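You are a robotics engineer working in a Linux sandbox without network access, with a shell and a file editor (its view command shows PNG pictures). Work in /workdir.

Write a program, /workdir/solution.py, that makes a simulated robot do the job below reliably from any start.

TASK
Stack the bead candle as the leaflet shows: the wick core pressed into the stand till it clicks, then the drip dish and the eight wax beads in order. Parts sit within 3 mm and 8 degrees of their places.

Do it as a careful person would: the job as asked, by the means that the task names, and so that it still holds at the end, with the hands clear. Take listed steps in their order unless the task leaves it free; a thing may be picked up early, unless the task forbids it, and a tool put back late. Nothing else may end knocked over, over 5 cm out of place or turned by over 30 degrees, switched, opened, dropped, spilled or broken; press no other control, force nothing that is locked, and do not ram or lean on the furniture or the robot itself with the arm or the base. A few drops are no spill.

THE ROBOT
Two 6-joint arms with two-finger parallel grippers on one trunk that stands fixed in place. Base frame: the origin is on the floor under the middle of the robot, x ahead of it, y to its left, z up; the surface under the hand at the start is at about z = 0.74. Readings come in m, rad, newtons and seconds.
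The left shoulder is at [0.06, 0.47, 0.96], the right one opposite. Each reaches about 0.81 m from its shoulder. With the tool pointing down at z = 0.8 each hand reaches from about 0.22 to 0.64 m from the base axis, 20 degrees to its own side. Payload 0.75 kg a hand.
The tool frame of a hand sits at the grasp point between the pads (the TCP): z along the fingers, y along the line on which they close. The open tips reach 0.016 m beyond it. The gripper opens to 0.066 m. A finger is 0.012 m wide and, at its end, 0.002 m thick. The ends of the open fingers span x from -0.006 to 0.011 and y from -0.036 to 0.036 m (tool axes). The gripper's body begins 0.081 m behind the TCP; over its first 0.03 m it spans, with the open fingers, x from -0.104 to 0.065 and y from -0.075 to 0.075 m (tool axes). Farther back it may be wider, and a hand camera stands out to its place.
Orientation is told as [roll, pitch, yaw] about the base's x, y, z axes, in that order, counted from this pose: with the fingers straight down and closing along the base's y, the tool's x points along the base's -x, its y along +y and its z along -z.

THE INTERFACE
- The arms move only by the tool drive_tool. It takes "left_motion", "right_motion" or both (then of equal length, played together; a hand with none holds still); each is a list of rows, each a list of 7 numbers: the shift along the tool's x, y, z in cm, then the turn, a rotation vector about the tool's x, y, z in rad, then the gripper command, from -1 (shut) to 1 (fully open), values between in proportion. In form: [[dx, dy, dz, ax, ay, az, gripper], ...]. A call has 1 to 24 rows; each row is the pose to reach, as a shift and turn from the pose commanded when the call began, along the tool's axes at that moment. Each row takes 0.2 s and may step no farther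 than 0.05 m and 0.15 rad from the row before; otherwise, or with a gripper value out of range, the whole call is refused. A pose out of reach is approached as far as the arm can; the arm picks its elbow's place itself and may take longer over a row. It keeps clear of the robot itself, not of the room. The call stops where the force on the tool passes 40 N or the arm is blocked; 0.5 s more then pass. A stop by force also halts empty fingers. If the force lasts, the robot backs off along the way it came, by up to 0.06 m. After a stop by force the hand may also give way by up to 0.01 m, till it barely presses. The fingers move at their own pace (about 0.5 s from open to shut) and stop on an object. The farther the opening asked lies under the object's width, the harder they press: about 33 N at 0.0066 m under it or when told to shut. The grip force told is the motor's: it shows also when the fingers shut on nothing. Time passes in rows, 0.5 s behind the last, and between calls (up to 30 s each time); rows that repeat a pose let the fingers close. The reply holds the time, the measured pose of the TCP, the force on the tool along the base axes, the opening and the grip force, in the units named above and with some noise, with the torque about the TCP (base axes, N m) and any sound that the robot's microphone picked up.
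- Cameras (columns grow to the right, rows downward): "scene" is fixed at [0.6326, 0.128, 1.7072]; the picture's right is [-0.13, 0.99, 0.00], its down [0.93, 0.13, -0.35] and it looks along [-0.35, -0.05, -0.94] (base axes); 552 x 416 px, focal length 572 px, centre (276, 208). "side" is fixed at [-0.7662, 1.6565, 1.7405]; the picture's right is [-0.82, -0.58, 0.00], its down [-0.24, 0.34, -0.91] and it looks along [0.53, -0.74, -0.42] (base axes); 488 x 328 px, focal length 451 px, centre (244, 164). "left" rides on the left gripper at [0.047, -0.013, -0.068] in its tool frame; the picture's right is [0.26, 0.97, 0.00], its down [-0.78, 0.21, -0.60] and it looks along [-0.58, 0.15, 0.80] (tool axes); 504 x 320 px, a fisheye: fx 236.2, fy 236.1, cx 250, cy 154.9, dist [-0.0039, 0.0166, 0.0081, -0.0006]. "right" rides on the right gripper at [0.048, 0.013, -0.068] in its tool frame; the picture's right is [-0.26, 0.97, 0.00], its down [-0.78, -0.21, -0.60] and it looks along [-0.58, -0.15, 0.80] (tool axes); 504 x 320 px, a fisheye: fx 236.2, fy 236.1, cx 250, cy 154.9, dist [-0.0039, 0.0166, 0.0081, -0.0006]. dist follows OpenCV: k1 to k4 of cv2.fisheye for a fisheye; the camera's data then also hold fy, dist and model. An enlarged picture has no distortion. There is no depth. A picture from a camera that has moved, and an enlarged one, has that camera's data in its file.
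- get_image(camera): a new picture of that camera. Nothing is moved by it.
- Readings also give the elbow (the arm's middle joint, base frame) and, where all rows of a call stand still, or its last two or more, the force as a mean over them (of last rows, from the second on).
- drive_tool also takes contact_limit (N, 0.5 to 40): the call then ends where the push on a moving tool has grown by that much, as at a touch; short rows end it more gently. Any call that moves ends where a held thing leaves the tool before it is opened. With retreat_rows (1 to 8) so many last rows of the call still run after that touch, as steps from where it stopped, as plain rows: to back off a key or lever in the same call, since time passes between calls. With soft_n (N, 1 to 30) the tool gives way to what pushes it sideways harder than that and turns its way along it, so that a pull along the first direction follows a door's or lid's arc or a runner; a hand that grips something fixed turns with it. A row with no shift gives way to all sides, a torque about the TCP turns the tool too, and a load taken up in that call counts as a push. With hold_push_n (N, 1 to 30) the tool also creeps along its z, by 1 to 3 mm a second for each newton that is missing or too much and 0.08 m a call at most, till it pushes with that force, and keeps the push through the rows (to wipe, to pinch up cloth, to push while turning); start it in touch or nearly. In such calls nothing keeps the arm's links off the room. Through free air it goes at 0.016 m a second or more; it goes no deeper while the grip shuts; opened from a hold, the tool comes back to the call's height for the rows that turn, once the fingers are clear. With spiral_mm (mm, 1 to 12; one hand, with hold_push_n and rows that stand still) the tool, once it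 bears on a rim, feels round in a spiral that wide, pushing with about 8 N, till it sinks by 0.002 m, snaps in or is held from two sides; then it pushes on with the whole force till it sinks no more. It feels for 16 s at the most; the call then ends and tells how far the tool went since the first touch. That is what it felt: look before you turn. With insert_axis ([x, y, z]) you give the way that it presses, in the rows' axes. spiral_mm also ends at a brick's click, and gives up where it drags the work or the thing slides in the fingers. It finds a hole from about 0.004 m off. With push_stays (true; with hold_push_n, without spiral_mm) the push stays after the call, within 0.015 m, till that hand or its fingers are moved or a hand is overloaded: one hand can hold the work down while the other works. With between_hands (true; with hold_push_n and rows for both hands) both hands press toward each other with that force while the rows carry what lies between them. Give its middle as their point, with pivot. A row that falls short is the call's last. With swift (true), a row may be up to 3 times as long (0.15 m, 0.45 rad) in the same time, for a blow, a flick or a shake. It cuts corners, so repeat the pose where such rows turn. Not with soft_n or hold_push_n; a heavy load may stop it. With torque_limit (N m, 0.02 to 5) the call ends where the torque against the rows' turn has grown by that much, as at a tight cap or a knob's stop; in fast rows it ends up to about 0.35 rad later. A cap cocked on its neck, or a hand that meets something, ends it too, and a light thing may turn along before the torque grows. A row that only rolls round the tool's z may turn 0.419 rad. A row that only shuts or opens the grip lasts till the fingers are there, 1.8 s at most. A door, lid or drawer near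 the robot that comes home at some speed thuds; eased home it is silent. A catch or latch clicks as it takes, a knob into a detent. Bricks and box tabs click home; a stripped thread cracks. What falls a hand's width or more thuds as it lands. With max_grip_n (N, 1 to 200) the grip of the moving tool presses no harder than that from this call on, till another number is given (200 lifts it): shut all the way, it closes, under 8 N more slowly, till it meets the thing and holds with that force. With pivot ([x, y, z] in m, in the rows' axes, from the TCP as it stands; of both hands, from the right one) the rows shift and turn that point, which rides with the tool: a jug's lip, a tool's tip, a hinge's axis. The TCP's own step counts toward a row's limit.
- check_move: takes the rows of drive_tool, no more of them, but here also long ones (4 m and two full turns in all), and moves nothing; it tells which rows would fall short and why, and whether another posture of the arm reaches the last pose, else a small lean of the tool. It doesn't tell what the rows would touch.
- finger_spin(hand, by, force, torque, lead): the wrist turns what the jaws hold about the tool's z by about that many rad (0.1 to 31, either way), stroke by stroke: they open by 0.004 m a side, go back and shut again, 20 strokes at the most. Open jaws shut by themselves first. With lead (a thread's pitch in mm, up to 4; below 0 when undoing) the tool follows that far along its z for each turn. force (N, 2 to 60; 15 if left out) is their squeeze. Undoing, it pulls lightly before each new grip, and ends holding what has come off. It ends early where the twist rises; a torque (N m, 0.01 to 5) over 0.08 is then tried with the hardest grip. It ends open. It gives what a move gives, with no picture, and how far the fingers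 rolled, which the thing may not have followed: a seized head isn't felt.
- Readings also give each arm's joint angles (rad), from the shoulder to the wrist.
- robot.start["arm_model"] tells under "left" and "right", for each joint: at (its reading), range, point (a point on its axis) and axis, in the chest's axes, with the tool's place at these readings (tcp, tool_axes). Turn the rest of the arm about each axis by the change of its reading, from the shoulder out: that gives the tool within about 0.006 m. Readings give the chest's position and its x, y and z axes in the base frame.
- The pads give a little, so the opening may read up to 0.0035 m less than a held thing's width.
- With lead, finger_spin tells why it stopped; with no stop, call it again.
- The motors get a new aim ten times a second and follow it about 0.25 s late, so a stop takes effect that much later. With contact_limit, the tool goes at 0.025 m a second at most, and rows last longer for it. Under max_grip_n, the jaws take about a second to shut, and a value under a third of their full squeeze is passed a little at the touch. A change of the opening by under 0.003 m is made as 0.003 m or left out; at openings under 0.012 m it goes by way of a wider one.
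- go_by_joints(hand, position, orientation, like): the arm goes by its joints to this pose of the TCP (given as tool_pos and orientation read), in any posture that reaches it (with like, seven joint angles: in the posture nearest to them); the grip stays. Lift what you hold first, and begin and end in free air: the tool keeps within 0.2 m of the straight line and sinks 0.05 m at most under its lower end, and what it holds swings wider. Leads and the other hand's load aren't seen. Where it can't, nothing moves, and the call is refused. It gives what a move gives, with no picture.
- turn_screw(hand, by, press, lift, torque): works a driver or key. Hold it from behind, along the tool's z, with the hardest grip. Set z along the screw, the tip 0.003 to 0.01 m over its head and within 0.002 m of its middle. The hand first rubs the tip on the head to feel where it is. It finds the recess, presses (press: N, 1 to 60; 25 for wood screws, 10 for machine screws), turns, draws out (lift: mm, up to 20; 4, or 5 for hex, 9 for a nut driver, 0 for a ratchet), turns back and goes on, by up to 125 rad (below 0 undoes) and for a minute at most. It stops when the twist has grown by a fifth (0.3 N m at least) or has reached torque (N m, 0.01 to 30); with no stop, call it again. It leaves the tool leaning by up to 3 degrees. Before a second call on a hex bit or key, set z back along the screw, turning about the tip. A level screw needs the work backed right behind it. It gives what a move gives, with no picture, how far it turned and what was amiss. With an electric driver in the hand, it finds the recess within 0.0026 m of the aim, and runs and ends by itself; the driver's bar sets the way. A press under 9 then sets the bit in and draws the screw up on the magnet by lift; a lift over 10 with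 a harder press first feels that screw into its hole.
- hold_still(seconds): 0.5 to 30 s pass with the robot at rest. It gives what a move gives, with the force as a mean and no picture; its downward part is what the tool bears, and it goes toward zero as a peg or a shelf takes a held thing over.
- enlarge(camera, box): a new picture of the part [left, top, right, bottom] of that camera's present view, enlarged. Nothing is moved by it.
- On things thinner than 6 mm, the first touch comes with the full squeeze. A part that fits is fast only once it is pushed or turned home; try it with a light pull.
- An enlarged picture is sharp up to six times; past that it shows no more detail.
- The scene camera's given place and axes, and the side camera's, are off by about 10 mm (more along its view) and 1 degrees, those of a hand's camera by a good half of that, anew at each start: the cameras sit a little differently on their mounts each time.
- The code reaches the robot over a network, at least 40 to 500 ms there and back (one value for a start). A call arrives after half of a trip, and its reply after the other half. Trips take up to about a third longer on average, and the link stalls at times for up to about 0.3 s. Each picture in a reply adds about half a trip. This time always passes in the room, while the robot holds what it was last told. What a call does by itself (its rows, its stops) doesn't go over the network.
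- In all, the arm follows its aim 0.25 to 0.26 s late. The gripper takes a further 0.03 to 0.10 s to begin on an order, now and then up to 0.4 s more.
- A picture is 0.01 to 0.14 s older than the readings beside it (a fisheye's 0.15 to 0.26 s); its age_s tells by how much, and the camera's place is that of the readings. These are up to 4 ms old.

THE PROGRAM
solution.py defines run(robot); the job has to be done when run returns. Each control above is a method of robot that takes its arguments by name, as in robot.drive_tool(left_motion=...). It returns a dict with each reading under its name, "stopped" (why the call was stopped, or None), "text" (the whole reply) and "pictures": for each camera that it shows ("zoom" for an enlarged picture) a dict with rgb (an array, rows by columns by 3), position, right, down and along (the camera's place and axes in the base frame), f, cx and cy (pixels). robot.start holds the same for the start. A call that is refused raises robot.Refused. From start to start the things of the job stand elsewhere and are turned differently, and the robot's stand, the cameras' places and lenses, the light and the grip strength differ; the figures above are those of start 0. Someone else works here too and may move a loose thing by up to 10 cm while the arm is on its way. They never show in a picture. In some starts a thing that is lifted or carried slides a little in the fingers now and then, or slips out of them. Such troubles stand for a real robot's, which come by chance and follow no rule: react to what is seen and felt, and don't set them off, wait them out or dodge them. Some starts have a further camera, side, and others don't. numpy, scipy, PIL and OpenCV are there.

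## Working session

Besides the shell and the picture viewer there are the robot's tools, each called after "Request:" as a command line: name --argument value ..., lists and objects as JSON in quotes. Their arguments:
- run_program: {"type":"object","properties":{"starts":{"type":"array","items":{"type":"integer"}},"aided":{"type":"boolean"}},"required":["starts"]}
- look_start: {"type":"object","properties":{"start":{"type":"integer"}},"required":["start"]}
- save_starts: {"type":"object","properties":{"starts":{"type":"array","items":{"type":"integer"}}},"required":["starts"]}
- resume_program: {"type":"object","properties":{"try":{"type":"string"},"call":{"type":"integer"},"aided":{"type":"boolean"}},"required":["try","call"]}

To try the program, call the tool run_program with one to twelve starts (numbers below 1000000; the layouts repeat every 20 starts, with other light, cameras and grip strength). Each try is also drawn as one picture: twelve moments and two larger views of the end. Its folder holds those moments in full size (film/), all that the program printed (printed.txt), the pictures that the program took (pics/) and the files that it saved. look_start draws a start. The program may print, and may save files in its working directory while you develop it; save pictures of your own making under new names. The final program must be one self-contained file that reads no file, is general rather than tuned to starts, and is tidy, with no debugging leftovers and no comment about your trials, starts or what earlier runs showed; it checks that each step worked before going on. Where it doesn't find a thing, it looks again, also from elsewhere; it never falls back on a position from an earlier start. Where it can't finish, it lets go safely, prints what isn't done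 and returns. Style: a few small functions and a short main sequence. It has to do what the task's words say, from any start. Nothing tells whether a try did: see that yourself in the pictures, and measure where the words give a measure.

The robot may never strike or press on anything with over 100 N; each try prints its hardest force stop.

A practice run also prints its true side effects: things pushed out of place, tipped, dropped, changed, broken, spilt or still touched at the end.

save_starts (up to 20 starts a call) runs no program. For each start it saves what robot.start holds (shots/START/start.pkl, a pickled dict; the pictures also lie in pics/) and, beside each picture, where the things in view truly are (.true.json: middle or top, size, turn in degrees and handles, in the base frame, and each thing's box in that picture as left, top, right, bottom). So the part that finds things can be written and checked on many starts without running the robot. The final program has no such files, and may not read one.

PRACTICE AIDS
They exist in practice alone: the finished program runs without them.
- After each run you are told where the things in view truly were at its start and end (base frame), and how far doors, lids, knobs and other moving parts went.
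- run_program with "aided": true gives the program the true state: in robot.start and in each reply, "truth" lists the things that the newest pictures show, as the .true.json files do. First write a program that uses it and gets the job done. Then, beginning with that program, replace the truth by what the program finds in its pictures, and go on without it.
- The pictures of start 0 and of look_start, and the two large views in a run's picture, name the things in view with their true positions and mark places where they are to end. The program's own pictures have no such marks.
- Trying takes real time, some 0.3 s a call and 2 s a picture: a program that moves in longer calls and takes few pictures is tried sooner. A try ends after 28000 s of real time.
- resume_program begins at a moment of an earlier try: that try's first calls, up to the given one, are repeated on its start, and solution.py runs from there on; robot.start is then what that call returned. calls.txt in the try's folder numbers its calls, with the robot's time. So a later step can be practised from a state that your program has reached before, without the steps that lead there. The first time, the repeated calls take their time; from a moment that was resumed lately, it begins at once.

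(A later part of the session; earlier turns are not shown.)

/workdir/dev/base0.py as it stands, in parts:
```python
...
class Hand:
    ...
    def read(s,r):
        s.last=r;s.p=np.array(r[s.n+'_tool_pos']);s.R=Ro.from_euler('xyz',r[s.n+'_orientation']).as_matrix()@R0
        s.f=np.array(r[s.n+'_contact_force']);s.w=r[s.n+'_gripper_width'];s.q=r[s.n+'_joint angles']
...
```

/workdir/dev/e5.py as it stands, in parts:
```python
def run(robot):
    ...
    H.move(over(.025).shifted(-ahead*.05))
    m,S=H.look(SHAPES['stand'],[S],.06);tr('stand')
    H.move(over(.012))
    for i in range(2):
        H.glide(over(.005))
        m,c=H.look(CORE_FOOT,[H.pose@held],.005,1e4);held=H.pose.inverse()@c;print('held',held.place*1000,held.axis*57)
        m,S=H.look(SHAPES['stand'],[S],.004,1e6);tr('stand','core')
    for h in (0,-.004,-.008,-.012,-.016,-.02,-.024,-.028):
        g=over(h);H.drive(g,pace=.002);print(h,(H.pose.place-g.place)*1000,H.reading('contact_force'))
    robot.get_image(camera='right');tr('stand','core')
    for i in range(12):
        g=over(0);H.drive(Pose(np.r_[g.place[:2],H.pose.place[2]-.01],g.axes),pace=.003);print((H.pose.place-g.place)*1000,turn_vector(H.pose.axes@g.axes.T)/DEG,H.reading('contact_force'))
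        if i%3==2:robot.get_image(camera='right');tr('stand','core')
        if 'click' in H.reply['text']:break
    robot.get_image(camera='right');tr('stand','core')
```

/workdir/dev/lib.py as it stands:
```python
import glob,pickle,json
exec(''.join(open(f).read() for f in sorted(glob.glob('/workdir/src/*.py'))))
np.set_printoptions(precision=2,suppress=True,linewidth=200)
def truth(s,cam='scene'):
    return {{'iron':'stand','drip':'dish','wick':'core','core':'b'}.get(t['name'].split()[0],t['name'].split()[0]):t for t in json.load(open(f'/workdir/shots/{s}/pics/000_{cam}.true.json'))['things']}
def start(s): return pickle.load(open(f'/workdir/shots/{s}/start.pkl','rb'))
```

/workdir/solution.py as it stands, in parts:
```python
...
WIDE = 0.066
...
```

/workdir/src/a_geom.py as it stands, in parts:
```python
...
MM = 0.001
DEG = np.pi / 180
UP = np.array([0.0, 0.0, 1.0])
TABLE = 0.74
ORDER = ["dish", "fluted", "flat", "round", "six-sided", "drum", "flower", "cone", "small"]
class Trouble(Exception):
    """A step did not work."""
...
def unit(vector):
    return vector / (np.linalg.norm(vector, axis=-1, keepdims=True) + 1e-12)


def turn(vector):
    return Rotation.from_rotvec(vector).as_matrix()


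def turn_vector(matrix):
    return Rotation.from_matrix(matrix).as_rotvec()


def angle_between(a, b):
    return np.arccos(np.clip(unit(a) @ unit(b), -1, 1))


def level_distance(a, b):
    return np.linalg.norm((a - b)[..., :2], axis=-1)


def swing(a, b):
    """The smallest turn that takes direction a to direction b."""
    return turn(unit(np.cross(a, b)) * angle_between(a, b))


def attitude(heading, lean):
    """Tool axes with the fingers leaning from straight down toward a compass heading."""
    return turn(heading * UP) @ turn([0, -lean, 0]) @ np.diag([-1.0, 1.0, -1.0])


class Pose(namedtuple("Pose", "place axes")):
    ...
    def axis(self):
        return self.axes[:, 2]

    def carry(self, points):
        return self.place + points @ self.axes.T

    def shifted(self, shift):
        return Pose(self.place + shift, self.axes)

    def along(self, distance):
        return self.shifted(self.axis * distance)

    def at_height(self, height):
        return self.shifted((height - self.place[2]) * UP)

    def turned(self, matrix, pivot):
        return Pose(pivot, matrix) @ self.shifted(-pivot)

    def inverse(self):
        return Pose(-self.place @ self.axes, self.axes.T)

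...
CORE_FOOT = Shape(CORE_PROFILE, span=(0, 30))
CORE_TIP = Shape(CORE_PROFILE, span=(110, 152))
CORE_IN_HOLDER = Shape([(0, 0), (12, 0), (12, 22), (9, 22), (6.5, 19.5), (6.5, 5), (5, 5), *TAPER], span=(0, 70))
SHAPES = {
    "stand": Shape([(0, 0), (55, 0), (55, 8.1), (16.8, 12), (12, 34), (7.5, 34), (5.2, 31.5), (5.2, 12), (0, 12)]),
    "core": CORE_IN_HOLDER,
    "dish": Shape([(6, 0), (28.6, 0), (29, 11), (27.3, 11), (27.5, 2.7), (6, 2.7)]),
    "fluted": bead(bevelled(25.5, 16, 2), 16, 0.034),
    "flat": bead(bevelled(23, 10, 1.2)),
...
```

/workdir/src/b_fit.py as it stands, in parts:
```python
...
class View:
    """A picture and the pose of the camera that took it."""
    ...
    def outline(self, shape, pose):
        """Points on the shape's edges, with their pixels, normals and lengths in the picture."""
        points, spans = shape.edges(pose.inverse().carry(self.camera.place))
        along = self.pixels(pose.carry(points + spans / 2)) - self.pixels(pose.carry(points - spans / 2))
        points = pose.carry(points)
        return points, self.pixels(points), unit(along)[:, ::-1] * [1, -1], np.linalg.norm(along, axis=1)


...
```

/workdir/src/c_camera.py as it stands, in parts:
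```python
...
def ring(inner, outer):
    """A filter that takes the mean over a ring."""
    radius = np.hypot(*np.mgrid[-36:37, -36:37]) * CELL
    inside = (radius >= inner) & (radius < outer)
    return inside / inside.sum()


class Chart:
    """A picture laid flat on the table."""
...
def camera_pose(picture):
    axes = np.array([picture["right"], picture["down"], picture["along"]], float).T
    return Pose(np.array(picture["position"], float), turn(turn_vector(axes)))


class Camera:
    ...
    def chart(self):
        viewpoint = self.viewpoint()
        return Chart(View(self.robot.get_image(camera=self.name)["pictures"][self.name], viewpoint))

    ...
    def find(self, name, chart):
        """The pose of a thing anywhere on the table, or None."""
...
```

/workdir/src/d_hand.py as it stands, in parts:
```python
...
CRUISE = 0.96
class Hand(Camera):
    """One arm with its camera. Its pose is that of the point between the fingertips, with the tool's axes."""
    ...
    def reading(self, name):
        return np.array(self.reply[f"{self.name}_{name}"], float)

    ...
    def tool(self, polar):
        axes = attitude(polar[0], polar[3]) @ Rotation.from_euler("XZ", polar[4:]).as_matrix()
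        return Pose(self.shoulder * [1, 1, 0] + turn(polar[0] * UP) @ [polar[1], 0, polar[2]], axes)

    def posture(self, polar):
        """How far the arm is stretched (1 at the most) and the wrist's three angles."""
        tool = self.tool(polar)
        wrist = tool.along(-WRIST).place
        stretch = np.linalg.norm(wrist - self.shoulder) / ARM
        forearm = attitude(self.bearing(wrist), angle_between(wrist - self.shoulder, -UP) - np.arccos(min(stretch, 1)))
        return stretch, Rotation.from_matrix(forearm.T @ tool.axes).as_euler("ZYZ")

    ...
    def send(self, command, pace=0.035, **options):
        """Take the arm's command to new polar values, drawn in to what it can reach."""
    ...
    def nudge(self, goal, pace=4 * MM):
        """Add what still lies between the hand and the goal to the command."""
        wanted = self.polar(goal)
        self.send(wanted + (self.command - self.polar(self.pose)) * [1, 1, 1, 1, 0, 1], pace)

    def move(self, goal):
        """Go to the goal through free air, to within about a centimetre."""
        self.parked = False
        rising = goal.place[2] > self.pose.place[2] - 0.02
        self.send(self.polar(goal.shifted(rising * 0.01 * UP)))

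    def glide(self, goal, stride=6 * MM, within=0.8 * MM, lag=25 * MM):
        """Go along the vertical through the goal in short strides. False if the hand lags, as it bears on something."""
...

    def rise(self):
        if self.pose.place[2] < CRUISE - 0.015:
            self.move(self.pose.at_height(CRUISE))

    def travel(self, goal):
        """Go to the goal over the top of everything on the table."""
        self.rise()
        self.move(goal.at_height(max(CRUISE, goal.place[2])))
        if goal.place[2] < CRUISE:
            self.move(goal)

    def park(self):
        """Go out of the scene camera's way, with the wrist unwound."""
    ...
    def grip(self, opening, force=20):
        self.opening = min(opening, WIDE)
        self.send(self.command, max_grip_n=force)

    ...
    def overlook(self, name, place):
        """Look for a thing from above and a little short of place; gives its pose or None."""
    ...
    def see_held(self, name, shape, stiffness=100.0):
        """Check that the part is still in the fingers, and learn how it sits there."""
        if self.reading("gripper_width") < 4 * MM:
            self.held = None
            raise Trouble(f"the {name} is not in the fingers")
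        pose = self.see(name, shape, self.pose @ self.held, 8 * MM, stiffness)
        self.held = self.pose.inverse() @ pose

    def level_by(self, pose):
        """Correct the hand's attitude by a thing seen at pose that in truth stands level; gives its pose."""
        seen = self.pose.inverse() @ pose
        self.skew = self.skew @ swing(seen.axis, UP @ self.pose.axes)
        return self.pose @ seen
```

```bash
cd /workdir && cat > src/e_table.py <<'E'
# ---------------------------------------------------------------- the table, and how to take things off it

SOCKET, POST = 16 * MM, 34 * MM  # heights in the stand: of the seated core's foot, and of the post
CORE_LENGTH = 152 * MM
# The lean of the fingers against a part's axis, and what it costs. Under 20 degrees the part has to be taken anew.
LEANS = {30: 0.0, 22: 0.3, 38: 0.3, 45: 1.0, 10: 0.0, -5: 0.5}
# Boxes round the hand in mm, from the fingertips: camera, rail, bracket and wrist.
BOXES = [((30, -32, -100), (62, 32, -75)), ((-28, -78, -125), (28, 78, -97)),
         ((-120, -25, -150), (-30, 25, -100)), ((-45, -45, -250), (45, 45, -125))]
BODY = np.vstack([np.stack(np.meshgrid(*np.linspace(low, high, 7).T), -1).reshape(-1, 3) for low, high in BOXES]) * MM

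Grasp = namedtuple("Grasp", "cost lean spin")


def opening_for(name):
    return min(2 * SHAPES[name].radius + 0.022, WIDE)


def in_hand(height, lean):
    """The pose in the hand's frame of a part that is gripped at that height over its foot."""
    return Pose(height * UP, attitude(0, lean * DEG)).along(4 * MM).inverse()


def bead_in_hand(name, lean):
    return in_hand(max(SHAPES[name].widest_at, 7 * MM), lean)


def grasp_pose(hand, name, part, lean, spin):
    tilt = swing(UP, part.axis) if angle_between(UP, part.axis) > 7 * DEG else np.eye(3)
    return hand.aim(part.place, bead_in_hand(name, lean)).turned(tilt @ turn(spin * UP), part.place)


class Table:
    """What the scene camera shows of the things on the table."""

    def __init__(self, robot):
        self.scene = Camera(robot, "scene")
        self.hands = [Hand(robot, "left"), Hand(robot, "right")]
        self.loose = ["core", *ORDER]

    def survey(self):
        for hand in self.hands:
            hand.park()
        self.chart = self.scene.chart()
        self.places = {name: spot for name in self.loose for spot in self.chart.spots(name)[:1]}
        self.stand = self.locate("stand").place

    def locate(self, name):
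        """The pose of a thing. What the scene camera doesn't show, the hands look for."""
        pose = self.scene.find(name, self.chart)
        for hand in self.hands:
            for across in (0.0, 0.45, 0.9):
                if not pose:
                    seen = hand.overlook(name, np.array([0.42, across * hand.shoulder[1], TABLE]))
                    pose = seen and seen.shifted(-hand.offset)
            hand.park()
        if not pose:
            raise Trouble(f"the {name} is nowhere to be seen")
        return pose

    def seated_core(self, hand):
        return Pose(self.stand.clip(max=[9, 9, TABLE]) + hand.offset + SOCKET * UP, np.eye(3))

    def can_thread(self, hand, held):
        polar = hand.polar(hand.aim(self.seated_core(hand).along(CORE_LENGTH + 0.05).place, held))
        return polar[3] > 17 * DEG and hand.posture(polar)[0] < (0.992 if hand.held else 0.98)

    def crowding(self, hand, name, pose):
        """What it costs for the open hand at pose to come near other things."""
        fingers = np.array([(x * wide, y * (opening_for(name) / 2 + out), z) for x in (-1, 1) for y in (-1, 1)
                            for wide, out, z in np.linspace((5, 2, 0), (20, 38, -80), 7) * MM])
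        points = pose.carry(np.vstack([fingers, BODY])) - hand.offset
        heights = points[:, 2] - TABLE
        columns = [(self.stand, 0.055, 0.012, 1), (self.stand, 0.03, 0.172, 10)]
        columns += [(place, SHAPES[other].radius, SHAPES[other].height + 0.012, 1)
                    for other, place in self.places.items() if other != name]
        gaps = [(np.maximum(level_distance(points, place) - radius, heights - top).min(), weight)
                for place, radius, top, weight in columns]
        gaps.append((heights[len(fingers):].min() - 0.009, 1))
        return sum(3 * weight * max(1 - gap / 0.012, 0) ** 2 for gap, weight in gaps)

    def grasp_cost(self, hand, name, part, pose):
        polar = hand.polar(pose)
        stretch, (twist, bend, roll) = hand.posture(polar)
        skewed = abs(polar[4]) > DEG
        if stretch > 0.985 or abs(polar[5]) > 2.75 or (skewed and (abs(twist) > 2.4 or abs(roll) > 2.75)):
            return np.inf
        closing = pose.axes[:, 1]
        cost = 0.5 * abs(polar[5]) + skewed * (0.2 + (bend < 20 * DEG)) + (closing[2] / 0.18) ** 2
        if SHAPES[name].lobes == 6:
            cost += 1 + np.cos(6 * np.arctan2(*(closing @ part.axes)[1::-1]))
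        return cost + self.crowding(hand, name, pose)

    def best_grasp(self, hand, name, part, spins=np.arange(-156, 157, 6) * DEG):
        grasps = []
        for lean, cost in LEANS.items():
            cost += 3 * (not self.can_thread(hand, bead_in_hand(name, lean)))
            grasps += [Grasp(cost + self.grasp_cost(hand, name, part, grasp_pose(hand, name, part, lean, spin)), lean, spin)
                       for spin in spins]
        return min(grasps)

    def free_spot(self, hand, name):
        """An even, free place among the things where this hand can set its part down for threading."""
        tints = cv2.GaussianBlur(self.chart.lay(self.chart.tints, 0), (0, 0), 2) @ [1, 1, -1]
        rough = cv2.morphologyEx(tints, cv2.MORPH_GRADIENT, np.uint8(ring(0, SHAPES[name].radius + 0.018) > 0))
        spots, rough = GRID[::8, ::8].reshape(-1, 3), rough[::8, ::8].ravel()
        near = (abs(spots - self.stand)[:, 0] < 0.08) & (level_distance(spots, self.stand) < 0.35) & (rough < 0.2)
        for other, place in self.places.items():
            near &= (level_distance(spots, place) > 0.065) | (other == name)
        costs = []
        for spot, roughness in zip(spots[near], rough[near]):
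            taking = min(self.best_grasp(taker, name, Pose(spot + taker.offset, np.eye(3)), [0]).cost for taker in self.hands)
            part = Pose(spot + hand.offset, np.eye(3))
            costs.append(10 * roughness + 2 * taking + self.grasp_cost(hand, name, part, hand.aim(part.place)))
        if min(costs, default=np.inf) > 30:
            raise Trouble(f"there is no room to set the {name} down")
        return spots[near][np.argmin(costs)] + hand.offset


E
cat > src/f_job.py <<'E'
# ---------------------------------------------------------------- the steps of the job

def take(hand, name, part, shape, force, stiffness=100.0):
    """Shut the fingers on the part, lift it and check that it came along."""
    hand.grip(0, force)
    hand.held, hand.taken_at = hand.pose.inverse() @ part, hand.pose
    hand.glide(hand.pose.shifted(0.035 * UP), stride=0.012, within=0.008)
    hand.rise()
    hand.see_held(name, shape, stiffness)


def let_go(hand, opening=WIDE):
    """Open the fingers and draw them back."""
    hand.grip(opening)
    hand.held = None
    hand.move(hand.pose.along(-0.05))


def put_back(hand):
    if hand.held:
        hand.travel(hand.taken_at.shifted(0.04 * UP))
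        hand.glide(hand.taken_at)
        let_go(hand)


def meet_stand(table, hand):
    """Level the hand by the stand, and learn where it finds what the scene camera shows."""
    stand = hand.overlook("stand", table.stand + hand.offset)
    if not stand:
        raise Trouble(f"the {hand.name} hand does not see the stand")
    return hand.level_by(stand)


def pick_core(table, hand, place):
    core = hand.overlook("core", place + hand.offset)
    if not core:
        raise Trouble("the core is not where it was")
    held = in_hand(0.04, 47)
    hand.travel(hand.aim(core.place, held).along(-0.09))
    core = hand.level_by(hand.see("core", CORE_IN_HOLDER, core, 0.03, 1e4))
    hand.offset = (core.place - place) * [1, 1, 0]
    for back, slack in ((0.03, 0.012), (0.0, 0.006)):
        hand.move(hand.aim(core.place, held).along(-back))
        hand.glide(hand.aim(core.place, held).along(-back), within=2 * MM)
        core = hand.see("core", CORE_IN_HOLDER, core, slack, 1e4)
    hand.glide(hand.aim(core.place, held))
    take(hand, "core", core, CORE_FOOT, 30, 1e4)


def seat_core(table, name):
    place = table.locate(name).place
    hand = min(table.hands, key=lambda hand: level_distance(hand.shoulder, place))
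    pick_core(table, hand, place)
    stand = table.seated_core(hand).along(-SOCKET)
    back = unit((hand.shoulder - stand.place) * [1, 1, 0])
    hand.travel(hand.aim(stand.place + 0.07 * UP + 0.09 * back))
    stand = hand.level_by(hand.see("stand", SHAPES["stand"], stand, 0.1, 1e3))
    hand.move(hand.aim(stand.along(POST + 0.015).place))
    for slack in (0.06, 0.006, 0.006, 0.006):
        hand.glide(hand.aim(stand.along(POST + 5 * MM).place))
        hand.see_held(name, CORE_FOOT, 1e4)
        stand = hand.see("stand", SHAPES["stand"], stand, slack, 1e6)
        if level_distance((hand.pose @ hand.held).place, stand.place) < 1.2 * MM:
            break
    hand.glide(hand.aim(stand.along(SOCKET).place), stride=4 * MM, lag=0.02)
    if (hand.pose @ hand.held).place[2] > stand.place[2] + SOCKET + 0.01:
        raise Trouble("the core missed its hole")
    clicked = False
    while not clicked and hand.reading("contact_force")[2] < 30 and hand.polar(hand.pose)[2] - hand.command[2] < 0.08:
        hand.nudge(hand.aim(stand.place).at_height(hand.pose.place[2] - 6 * MM))
        clicked = "snap" in hand.reply["text"] or "click" in hand.reply["text"]
    hand.send(hand.polar(hand.pose))
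    let_go(hand)
    if not clicked:
        raise Trouble("the core did not click")
    table.loose.remove(name)
    table.survey()
    for hand in table.hands:
        stand = meet_stand(table, hand)
        hand.offset = stand.place - table.stand
        hand.park()


def pick(table, name):
    """Pick a part up with the hand that suits it best; gives that hand."""
    shape, seen = SHAPES[name], table.locate(name)
    hand = min(table.hands, key=lambda hand: table.best_grasp(hand, name, seen.shifted(hand.offset)))
    hand.opening = WIDE
    part = hand.overlook(name, seen.place + hand.offset)
    if not part:
        raise Trouble(f"the {name} is not where it was")
    hand.opening = opening_for(name)
    for _ in range(3):
        cost, *grasp = table.best_grasp(hand, name, part)
        if cost > 40:
            raise Trouble(f"the {hand.name} hand cannot get at the {name}")
        hand.travel(grasp_pose(hand, name, part, *grasp).along(-0.02).shifted(0.03 * UP))
        planned, part = part, hand.see(name, shape, part, 0.025)
        if angle_between(planned.axis, part.axis) < 12 * DEG:
            break
    for back in (shape.height + 4 * MM, 0):
        hand.glide(grasp_pose(hand, name, part, *grasp).along(-back))
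        part = hand.see(name, shape, part, 8 * MM)
    hand.glide(grasp_pose(hand, name, part, *grasp))
    take(hand, name, part, shape, 20)
    return hand


def set_down(table, hand, name):
    spot = table.free_spot(hand, name)
    hand.travel(hand.aim(spot + 0.04 * UP))
    hand.glide(hand.aim(spot - 0.01 * UP), lag=0.02)
    let_go(hand, opening_for(name))


def seat_height(name):
    """The height of a part's foot over that of the core, in the finished candle. The first bead lies in the dish."""
    below = ORDER[:ORDER.index(name)]
    return POST - SOCKET + sum(2.7 * MM if other == "dish" else SHAPES[other].height for other in below)


def thread(table, hand, name):
    """Lower the held part over the wick and down the core, as far as the hand has room."""
    shape, core = SHAPES[name], table.seated_core(hand)
    hand.travel(hand.aim(core.along(CORE_LENGTH + 0.05).place))
    hand.see_held(name, shape)
    camera = hand.held.inverse().carry(hand.mount.place)
    hover = camera[2] * shape.radius / (np.hypot(*camera[:2]) - shape.radius) + 4 * MM
    for slack in (0.025, 0.006, 0.006, 0.006):
        core = hand.see("wick", CORE_TIP, core, slack, 1e6)
        if slack < 0.01 and level_distance((hand.pose @ hand.held).place, core.along(CORE_LENGTH).place) < 1.2 * MM:
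            break
        hand.glide(hand.aim(core.along(CORE_LENGTH + hover).place))
    hand.offset = hand.offset + core.place - table.seated_core(hand).place
    if not hand.glide(hand.aim(core.along(CORE_LENGTH - 0.026).place)):
        raise Trouble(f"the {name} missed the wick")
    hand.glide(hand.aim(core.along(max(seat_height(name) + 2 * MM, CORE_LENGTH - 0.112)).place), within=2 * MM)
    let_go(hand)
    seat = core.along(seat_height(name))
    part = hand.see(name, shape, seat, 0.012, 1e3)
    if np.linalg.norm(part.place - seat.place) > 0.01:
        raise Trouble(f"the {name} is not on its seat")


def stack(table, name):
    hand = pick(table, name)
    if table.can_thread(hand, hand.held):
        thread(table, hand, name)
        table.loose.remove(name)
    else:
        set_down(table, hand, name)


def run(robot):
    table = Table(robot)
    for name in list(table.loose):
        for _ in range(4):
            try:
                table.survey()
                (seat_core if name == "core" else stack)(table, name)
            except Trouble as trouble:
                print(f"Trouble: {trouble}")
                for hand in table.hands:
                    put_back(hand)
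            if name not in table.loose:
                break
        else:
            print("Not done: " + ", ".join(table.loose))
            break
    for hand in table.hands:
        hand.park()
E
cat > dev/dbg.py <<'E'


# ---- development logging
import pickle as _pk, time as _tm, traceback as _tb, builtins as _bi
np.set_printoptions(precision=1, suppress=True, linewidth=200)
_LOG = []; _T = {}; _N = [0]; _CH = []; _OUT = open('trace.txt', 'w'); _t0 = _tm.time()
def _p(*a): _bi.print(*a, file=_OUT); _OUT.flush()
def print(*a): _p('>>>', *a); _bi.print('c%d' % _N[0], *a)
_fit = fit
def _name(shape):
    for k, v in list(SHAPES.items()) + list(globals().items()):
        if v is shape: return k
    return type(shape).__name__
def fit(view, shape, guesses, slack, stiffness=100.0):
    m, p = _fit(view, shape, guesses, slack, stiffness)
    c = shape.middle; n = _name(shape); t = _T.get('core' if n.startswith('CORE') else n)
    _p('  #%d c%d fit %s %.2f at' % (len(_LOG), _N[0], n, m), p.place * 1000, 'd', (p.carry(c) - guesses[0].carry(c)) * 1000, 'ax', p.axis[:2] / DEG,
       *(('| err', (p.along(shape.height / 2).place - t['centre']) * 1000, 'tilt', t['tilt']) if t else ()))
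    _LOG.append(dict(name=n, jpg=cv2.imencode('.jpg', view.rgb, [1, 95])[1], f=view.f, c=view.centre + .5, cam=tuple(view.camera), guesses=[tuple(g) for g in guesses],
                     slack=slack, stiff=stiffness, m=m, pose=tuple(p), px=np.float32(view.outline(shape, p)[1]), truth=dict(_T), call=_N[0]))
    return m, p
_ci = Chart.__init__
def _chart(s, view, *a):
    _ci(s, view, *a); _CH.append(dict(rgb=view.rgb, f=view.f, c=view.centre + .5, cam=tuple(view.camera), fish=view.fisheye, truth=dict(_T), call=_N[0]))
Chart.__init__ = _chart
_CUR = ['core']
def _rel():
    if 'stand' in _T and _CUR[0] in _T:
        s = np.array(_T['stand']['centre']); t = _T[_CUR[0]]
        return 'true stand %s/%d %s rel %s/%d' % (s[:2] * 1000, _T['stand']['tilt'], _CUR[0], (t['centre'] - s * [1, 1, 0]) * 1000, t['tilt'])
_send = Hand.send
def _sendlog(s, command, *a, **k):
    old = s.command; _send(s, command, *a, **k)
    if command is old and not k: return
    d = s.polar(s.pose) - s.command
    _p('     c%d %s' % (_N[0], s.name[0]), s.pose.place * 1000, 'lag', d[:3] * [s.command[1], 1, 1] * 1000, 'att', s.command[3:] / DEG, 'q', s.reading('joint angles')[4:] / DEG,
       'F', s.reading('contact_force'), 'w %.1f' % (s.reading('gripper_width') * 1000), _rel() if s.held else '')
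Hand.send = _sendlog
def _wrap(owner, n, show=False):
    f = getattr(owner, n) if owner else globals()[n]
    def g(*a, **k):
        w = [x for x in a if isinstance(x, str)]
        if n in ('stack', 'seat_core'): _CUR[0] = w[0]
        if n == 'best_grasp' and len(a) > 4: return f(*a, **k)
        _p('== %s' % n, *w, *[x.name for x in a if isinstance(x, Hand)], 'c%d t%.0f' % (_N[0], _tm.time() - _t0))
        r = f(*a, **k)
        if show: _p('   ->', r if not isinstance(r, np.ndarray) else r * 1000)
        if n == 'level_by': _p('   skew', turn_vector(a[0].skew) / DEG)
        return r
    setattr(owner, n, g) if owner else globals().__setitem__(n, g)
for _n in ('stack', 'seat_core', 'pick', 'thread', 'set_down', 'take', 'let_go', 'meet_stand'):
    if _n in globals(): _wrap(None, _n)
_wrap(Table, 'best_grasp', True); _wrap(Table, 'free_spot', True); _wrap(Hand, 'level_by'); _wrap(Hand, 'overlook'); _wrap(Table, 'survey')
class _Spy:
    def __init__(s, r): s._r = r; s.start = r.start; s.Refused = r.Refused; s._see(r.start)
    def _see(s, r):
        for t in r.get('truth', []):
            k = t['name'].split()[0]; _T[{'iron': 'stand', 'drip': 'dish', 'wick': 'core', 'core': 'board'}.get(k, k)] = t
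    def __getattr__(s, n):
        def call(**kw):
            _N[0] += 1
            r = getattr(s._r, n)(**kw); s._see(r)
            ex = [l for l in r['text'].split('\n') if not l.startswith(('left_', 'right_', 'chest', 'clock', 'stops so far')) and 'joints allow' not in l]
            if ex and n not in ('enlarge', 'get_image'): _p('   !c%d' % _N[0], n, ex)
            return r
        return call
_run = run
def run(robot):
    try: _run(_Spy(robot))
    except Exception: print(_tb.format_exc())
    print('end, %.0f s' % (_tm.time() - _t0))
    _pk.dump(_LOG, open('log.pkl', 'wb')); _pk.dump(_CH, open('charts.pkl', 'wb')); _OUT.close()
E
cat > dev/t5.py <<'E'
import sys,time;sys.path[:0]=['dev','.']
from lib import *
class R: start=start(0)
T=Table(R);L,H=T.hands
for h in T.hands: print(h.posture(h.polar(h.pose)),h.reading('joint angles'), h.tool(h.polar(h.pose)).place-h.reading('tool_pos'))
H.skew=turn([.05,.03,0])
p=H.aim(np.array([.4,.09,.78]),in_hand(.04,47));print(H.polar(p)/DEG,H.posture(H.polar(p)),p@in_hand(.04,47))
p=H.aim(np.array([.4,.09,.78]),in_hand(.007,22));print(H.polar(p)/DEG)
pic=R.start['pictures']['scene'];T.chart=Chart(View(pic,camera_pose(pic)));T.loose=list(ORDER)
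T.places={n:T.chart.spots(n)[0] for n in T.loose};T.stand=T.chart.spots('stand')[0]
for n in ORDER:
    t=time.time();print(n,[np.array(T.best_grasp(h,n,Pose(T.places[n]+.009*UP,np.eye(3)))) for h in T.hands],time.time()-t)
H.held=bead_in_hand('dish',30);t=time.time();print(T.free_spot(H,'dish'),time.time()-t)
E
python3 dev/t5.py
```

```text
(np.float64(0.8965469421694662), array([-0.  ,  1.69, -0.92])) [0.92 0.36 0.   1.11 0.   1.68 0.92] [0. 0. 0.]
(np.float64(0.8286611869574096), array([0.  , 1.64, 0.88])) [0.88 0.14 0.   1.39 0.   1.63 0.88] [0. 0. 0.]
[58.69 37.24 47.69 48.78  0.    2.55] (np.float64(0.824407556363004), array([-0.  ,  0.13,  0.04])) Pose(place=array([0.4 , 0.09, 0.78]), axes=array([[ 0.58, -0.82, -0.  ],
       [ 0.82,  0.58, -0.  ],
       [ 0.  , -0.  ,  1.  ]]))
[58.65 37.57 45.86 23.88  0.    6.53]
dish [array([ 0., 30.,  0.]), array([ 0.04, 30.  ,  0.  ])] 0.7728712558746338
fluted [array([ 0., 30.,  0.]), array([  inf, -5.  , -2.72])] 0.6191065311431885
flat [array([ 0., 30.,  0.]), array([  inf, -5.  , -2.72])] 0.6147944927215576
round [array([  inf, -5.  , -2.72]), array([ 0.04, 30.  ,  0.  ])] 0.5888185501098633
six-sided [array([ 0.55, 30.  , -0.73]), array([  inf, -5.  , -2.72])] 0.5626676082611084
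drum [array([ 0.33, 38.  ,  0.  ]), array([ 0.04, 30.  ,  0.  ])] 0.6388683319091797
flower [array([ 0., 30.,  0.]), array([ 1.02, 45.  ,  0.  ])] 0.5836138725280762
cone [array([ 3.83, 10.  , -0.1 ]), array([ 0.04, 30.  ,  0.  ])] 0.6176953315734863
small [array([ 0., 30.,  0.]), array([  inf, -5.  , -2.72])] 0.6187574863433838
[ 0.35 -0.17  0.74] 0.21007943153381348
```

```bash
cd /workdir && python3 - <<'E'
p='/workdir/src/e_table.py';s=open(p).read()
s=s.replace('''        points = pose.carry(np.vstack([fingers, BODY])) - hand.offset
''','''        forearm = [np.linspace(pose.carry([0, side, -0.22]), hand.shoulder, 30) - 0.05 * UP for side in (-0.025, 0.025)]
        points = np.vstack([pose.carry(fingers), pose.carry(BODY), *forearm]) - hand.offset
''')
s=s.replace("cost = 0.5 * abs(polar[5])","cost = stretch ** 8 + 0.5 * abs(polar[5])")
open(p,'w').write(s)
p='/workdir/src/d_hand.py';s=open(p).read()
s=s.replace('''    def rise(self):
        if self.pose.place[2] < CRUISE - 0.015:
            self.move(self.pose.at_height(CRUISE))''','''    def rise(self, height=CRUISE):
        if self.pose.place[2] < height - 0.015:
            self.move(self.pose.at_height(height))''').replace('''            self.rise()
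            polar''','''            self.rise(CRUISE + 0.03)
            polar''')
open(p,'w').write(s)
E
cat > build.sh <<'E'
cd /workdir; if [ "$1" = final ]; then cat src/*.py > solution.py; else cat src/*.py $@ dev/dbg.py > solution.py; fi; python3 -m py_compile solution.py && wc solution.py
E
sh build.sh
```

```text
  944  5355 44741 solution.py
```

Request:
run_program --starts '[0,1]' --aided true

```text
start 0: the program ran to its end; ended at 732 s after 676 calls; force stops 0; side effects: none; picture: runs/008_start0/film.png
truly, at the start (base frame, m): iron candle stand middle [0.401, 0.089, 0.757], turned -95.0 degrees; drip dish middle [0.356, -0.075, 0.754], turned 70.0 degrees; fluted wax bead middle [0.411, 0.268, 0.757], turned -165.0 degrees; flat wax bead middle [0.393, 0.428, 0.754], turned -132.0 degrees; round wax bead middle [0.366, -0.228, 0.76], turned -77.0 degrees; six-sided wax bead middle [0.299, 0.415, 0.756], turned 7.0 degrees; drum wax bead middle [0.441, -0.133, 0.756], turned 143.0 degrees; flower wax bead middle [0.312, 0.228, 0.754], turned -28.0 degrees; cone wax bead middle [0.46, -0.013, 0.756], turned 10.0 degrees; small wax bead middle [0.34, 0.317, 0.755], turned 44.0 degrees; wick core middle [0.454, -0.209, 0.825], turned 89.0 degrees; core board middle [0.411, -0.132, 0.755], turned -91.0 degrees; bead candle leaflet middle [0.646, 0.089, 0.873], turned -87.0 degrees; bead board middle [0.379, 0.333, 0.744], turned -85.0 degrees
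truly, at the end (base frame, m): iron candle stand middle [0.418, 0.11, 0.757], turned -103.0 degrees; drip dish middle [0.418, 0.111, 0.779], turned 66.0 degrees; fluted wax bead middle [0.418, 0.11, 0.785], turned 170.0 degrees; flat wax bead middle [0.418, 0.11, 0.798], turned -159.0 degrees; round wax bead middle [0.417, 0.11, 0.814], turned -64.0 degrees; six-sided wax bead middle [0.299, 0.416, 0.756], turned 7.0 degrees; drum wax bead middle [0.44, -0.134, 0.756], turned 143.0 degrees; flower wax bead middle [0.312, 0.229, 0.754], turned -28.0 degrees; cone wax bead middle [0.46, -0.014, 0.756], turned 10.0 degrees; small wax bead middle [0.34, 0.318, 0.755], turned 44.0 degrees; wick core middle [0.418, 0.11, 0.832], turned 94.0 degrees; teal t-shirt middle [0.573, 0.634, 0.79], its own corners (two of the hem, then the upper outer ends) [[0.673, 0.591, 0.746], [0.64, 0.609, 0.745], [0.67, 0.674, 0.775], [0.67, 0.659, 0.748]], the middle of its top edge [0.515, 0.656, 0.822], 12% lying open; washing basket middle [0.57, 0.64, 0.782], turned -90.0 degrees; bead board middle [0.379, 0.334, 0.744], turned -85.0 degrees
c632 Trouble: the left hand lost sight of the six-sided
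c646 Trouble: the left hand lost sight of the six-sided
c660 Trouble: the left hand lost sight of the six-sided
c674 Trouble: the left hand lost sight of the six-sided
c674 Not done: six-sided, drum, flower, cone, small
c676 end, 754 s

start 1: the program ran to its end; ended at 1356 s after 994 calls; force stops 0; side effects: none; picture: runs/008_start1/film.png
truly, at the start (base frame, m): iron candle stand middle [0.495, 0.105, 0.757], turned 82.0 degrees; drip dish middle [0.428, -0.056, 0.754], turned 92.0 degrees; fluted wax bead middle [0.365, 0.196, 0.756], turned -4.0 degrees; flat wax bead middle [0.471, 0.41, 0.754], turned -69.0 degrees; round wax bead middle [0.522, -0.257, 0.755], turned 166.0 degrees; six-sided wax bead middle [0.395, 0.385, 0.756], turned 161.0 degrees; drum wax bead middle [0.364, -0.157, 0.756], turned -1.0 degrees; flower wax bead middle [0.483, 0.278, 0.754], turned 141.0 degrees; cone wax bead middle [0.351, -0.012, 0.755], turned -38.0 degrees; small wax bead middle [0.41, 0.32, 0.755], turned 34.0 degrees; wick core middle [0.485, -0.205, 0.825], turned 93.0 degrees; core board middle [0.436, -0.133, 0.755], turned -87.0 degrees; bead board middle [0.46, 0.303, 0.744], turned -91.0 degrees; bead candle leaflet middle [0.693, 0.06, 0.873], turned -83.0 degrees
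truly, at the end (base frame, m): iron candle stand middle [0.495, 0.105, 0.757], turned 82.0 degrees; drip dish middle [0.495, 0.106, 0.779], turned 106.0 degrees; fluted wax bead middle [0.495, 0.106, 0.785], turned -61.0 degrees; flat wax bead middle [0.495, 0.106, 0.798], turned -99.0 degrees; round wax bead middle [0.495, 0.106, 0.814], turned 135.0 degrees; six-sided wax bead middle [0.495, 0.106, 0.832], turned 99.0 degrees; drum wax bead middle [0.494, 0.106, 0.846], turned 33.0 degrees; flower wax bead middle [0.495, 0.106, 0.858], turned 138.0 degrees; cone wax bead middle [0.495, 0.105, 0.872], turned 3.0 degrees; small wax bead middle [0.495, 0.105, 0.887], turned 12.0 degrees; wick core middle [0.495, 0.105, 0.832], turned 125.0 degrees; teal t-shirt middle [0.623, 0.634, 0.79], its own corners (two of the hem, then the upper outer ends) [[0.722, 0.591, 0.746], [0.69, 0.61, 0.745], [0.72, 0.674, 0.775], [0.72, 0.659, 0.748]], the middle of its top edge [0.564, 0.656, 0.822], 12% lying open
c781 Trouble: the left hand lost sight of the flower
c994 end, 1236 s
```

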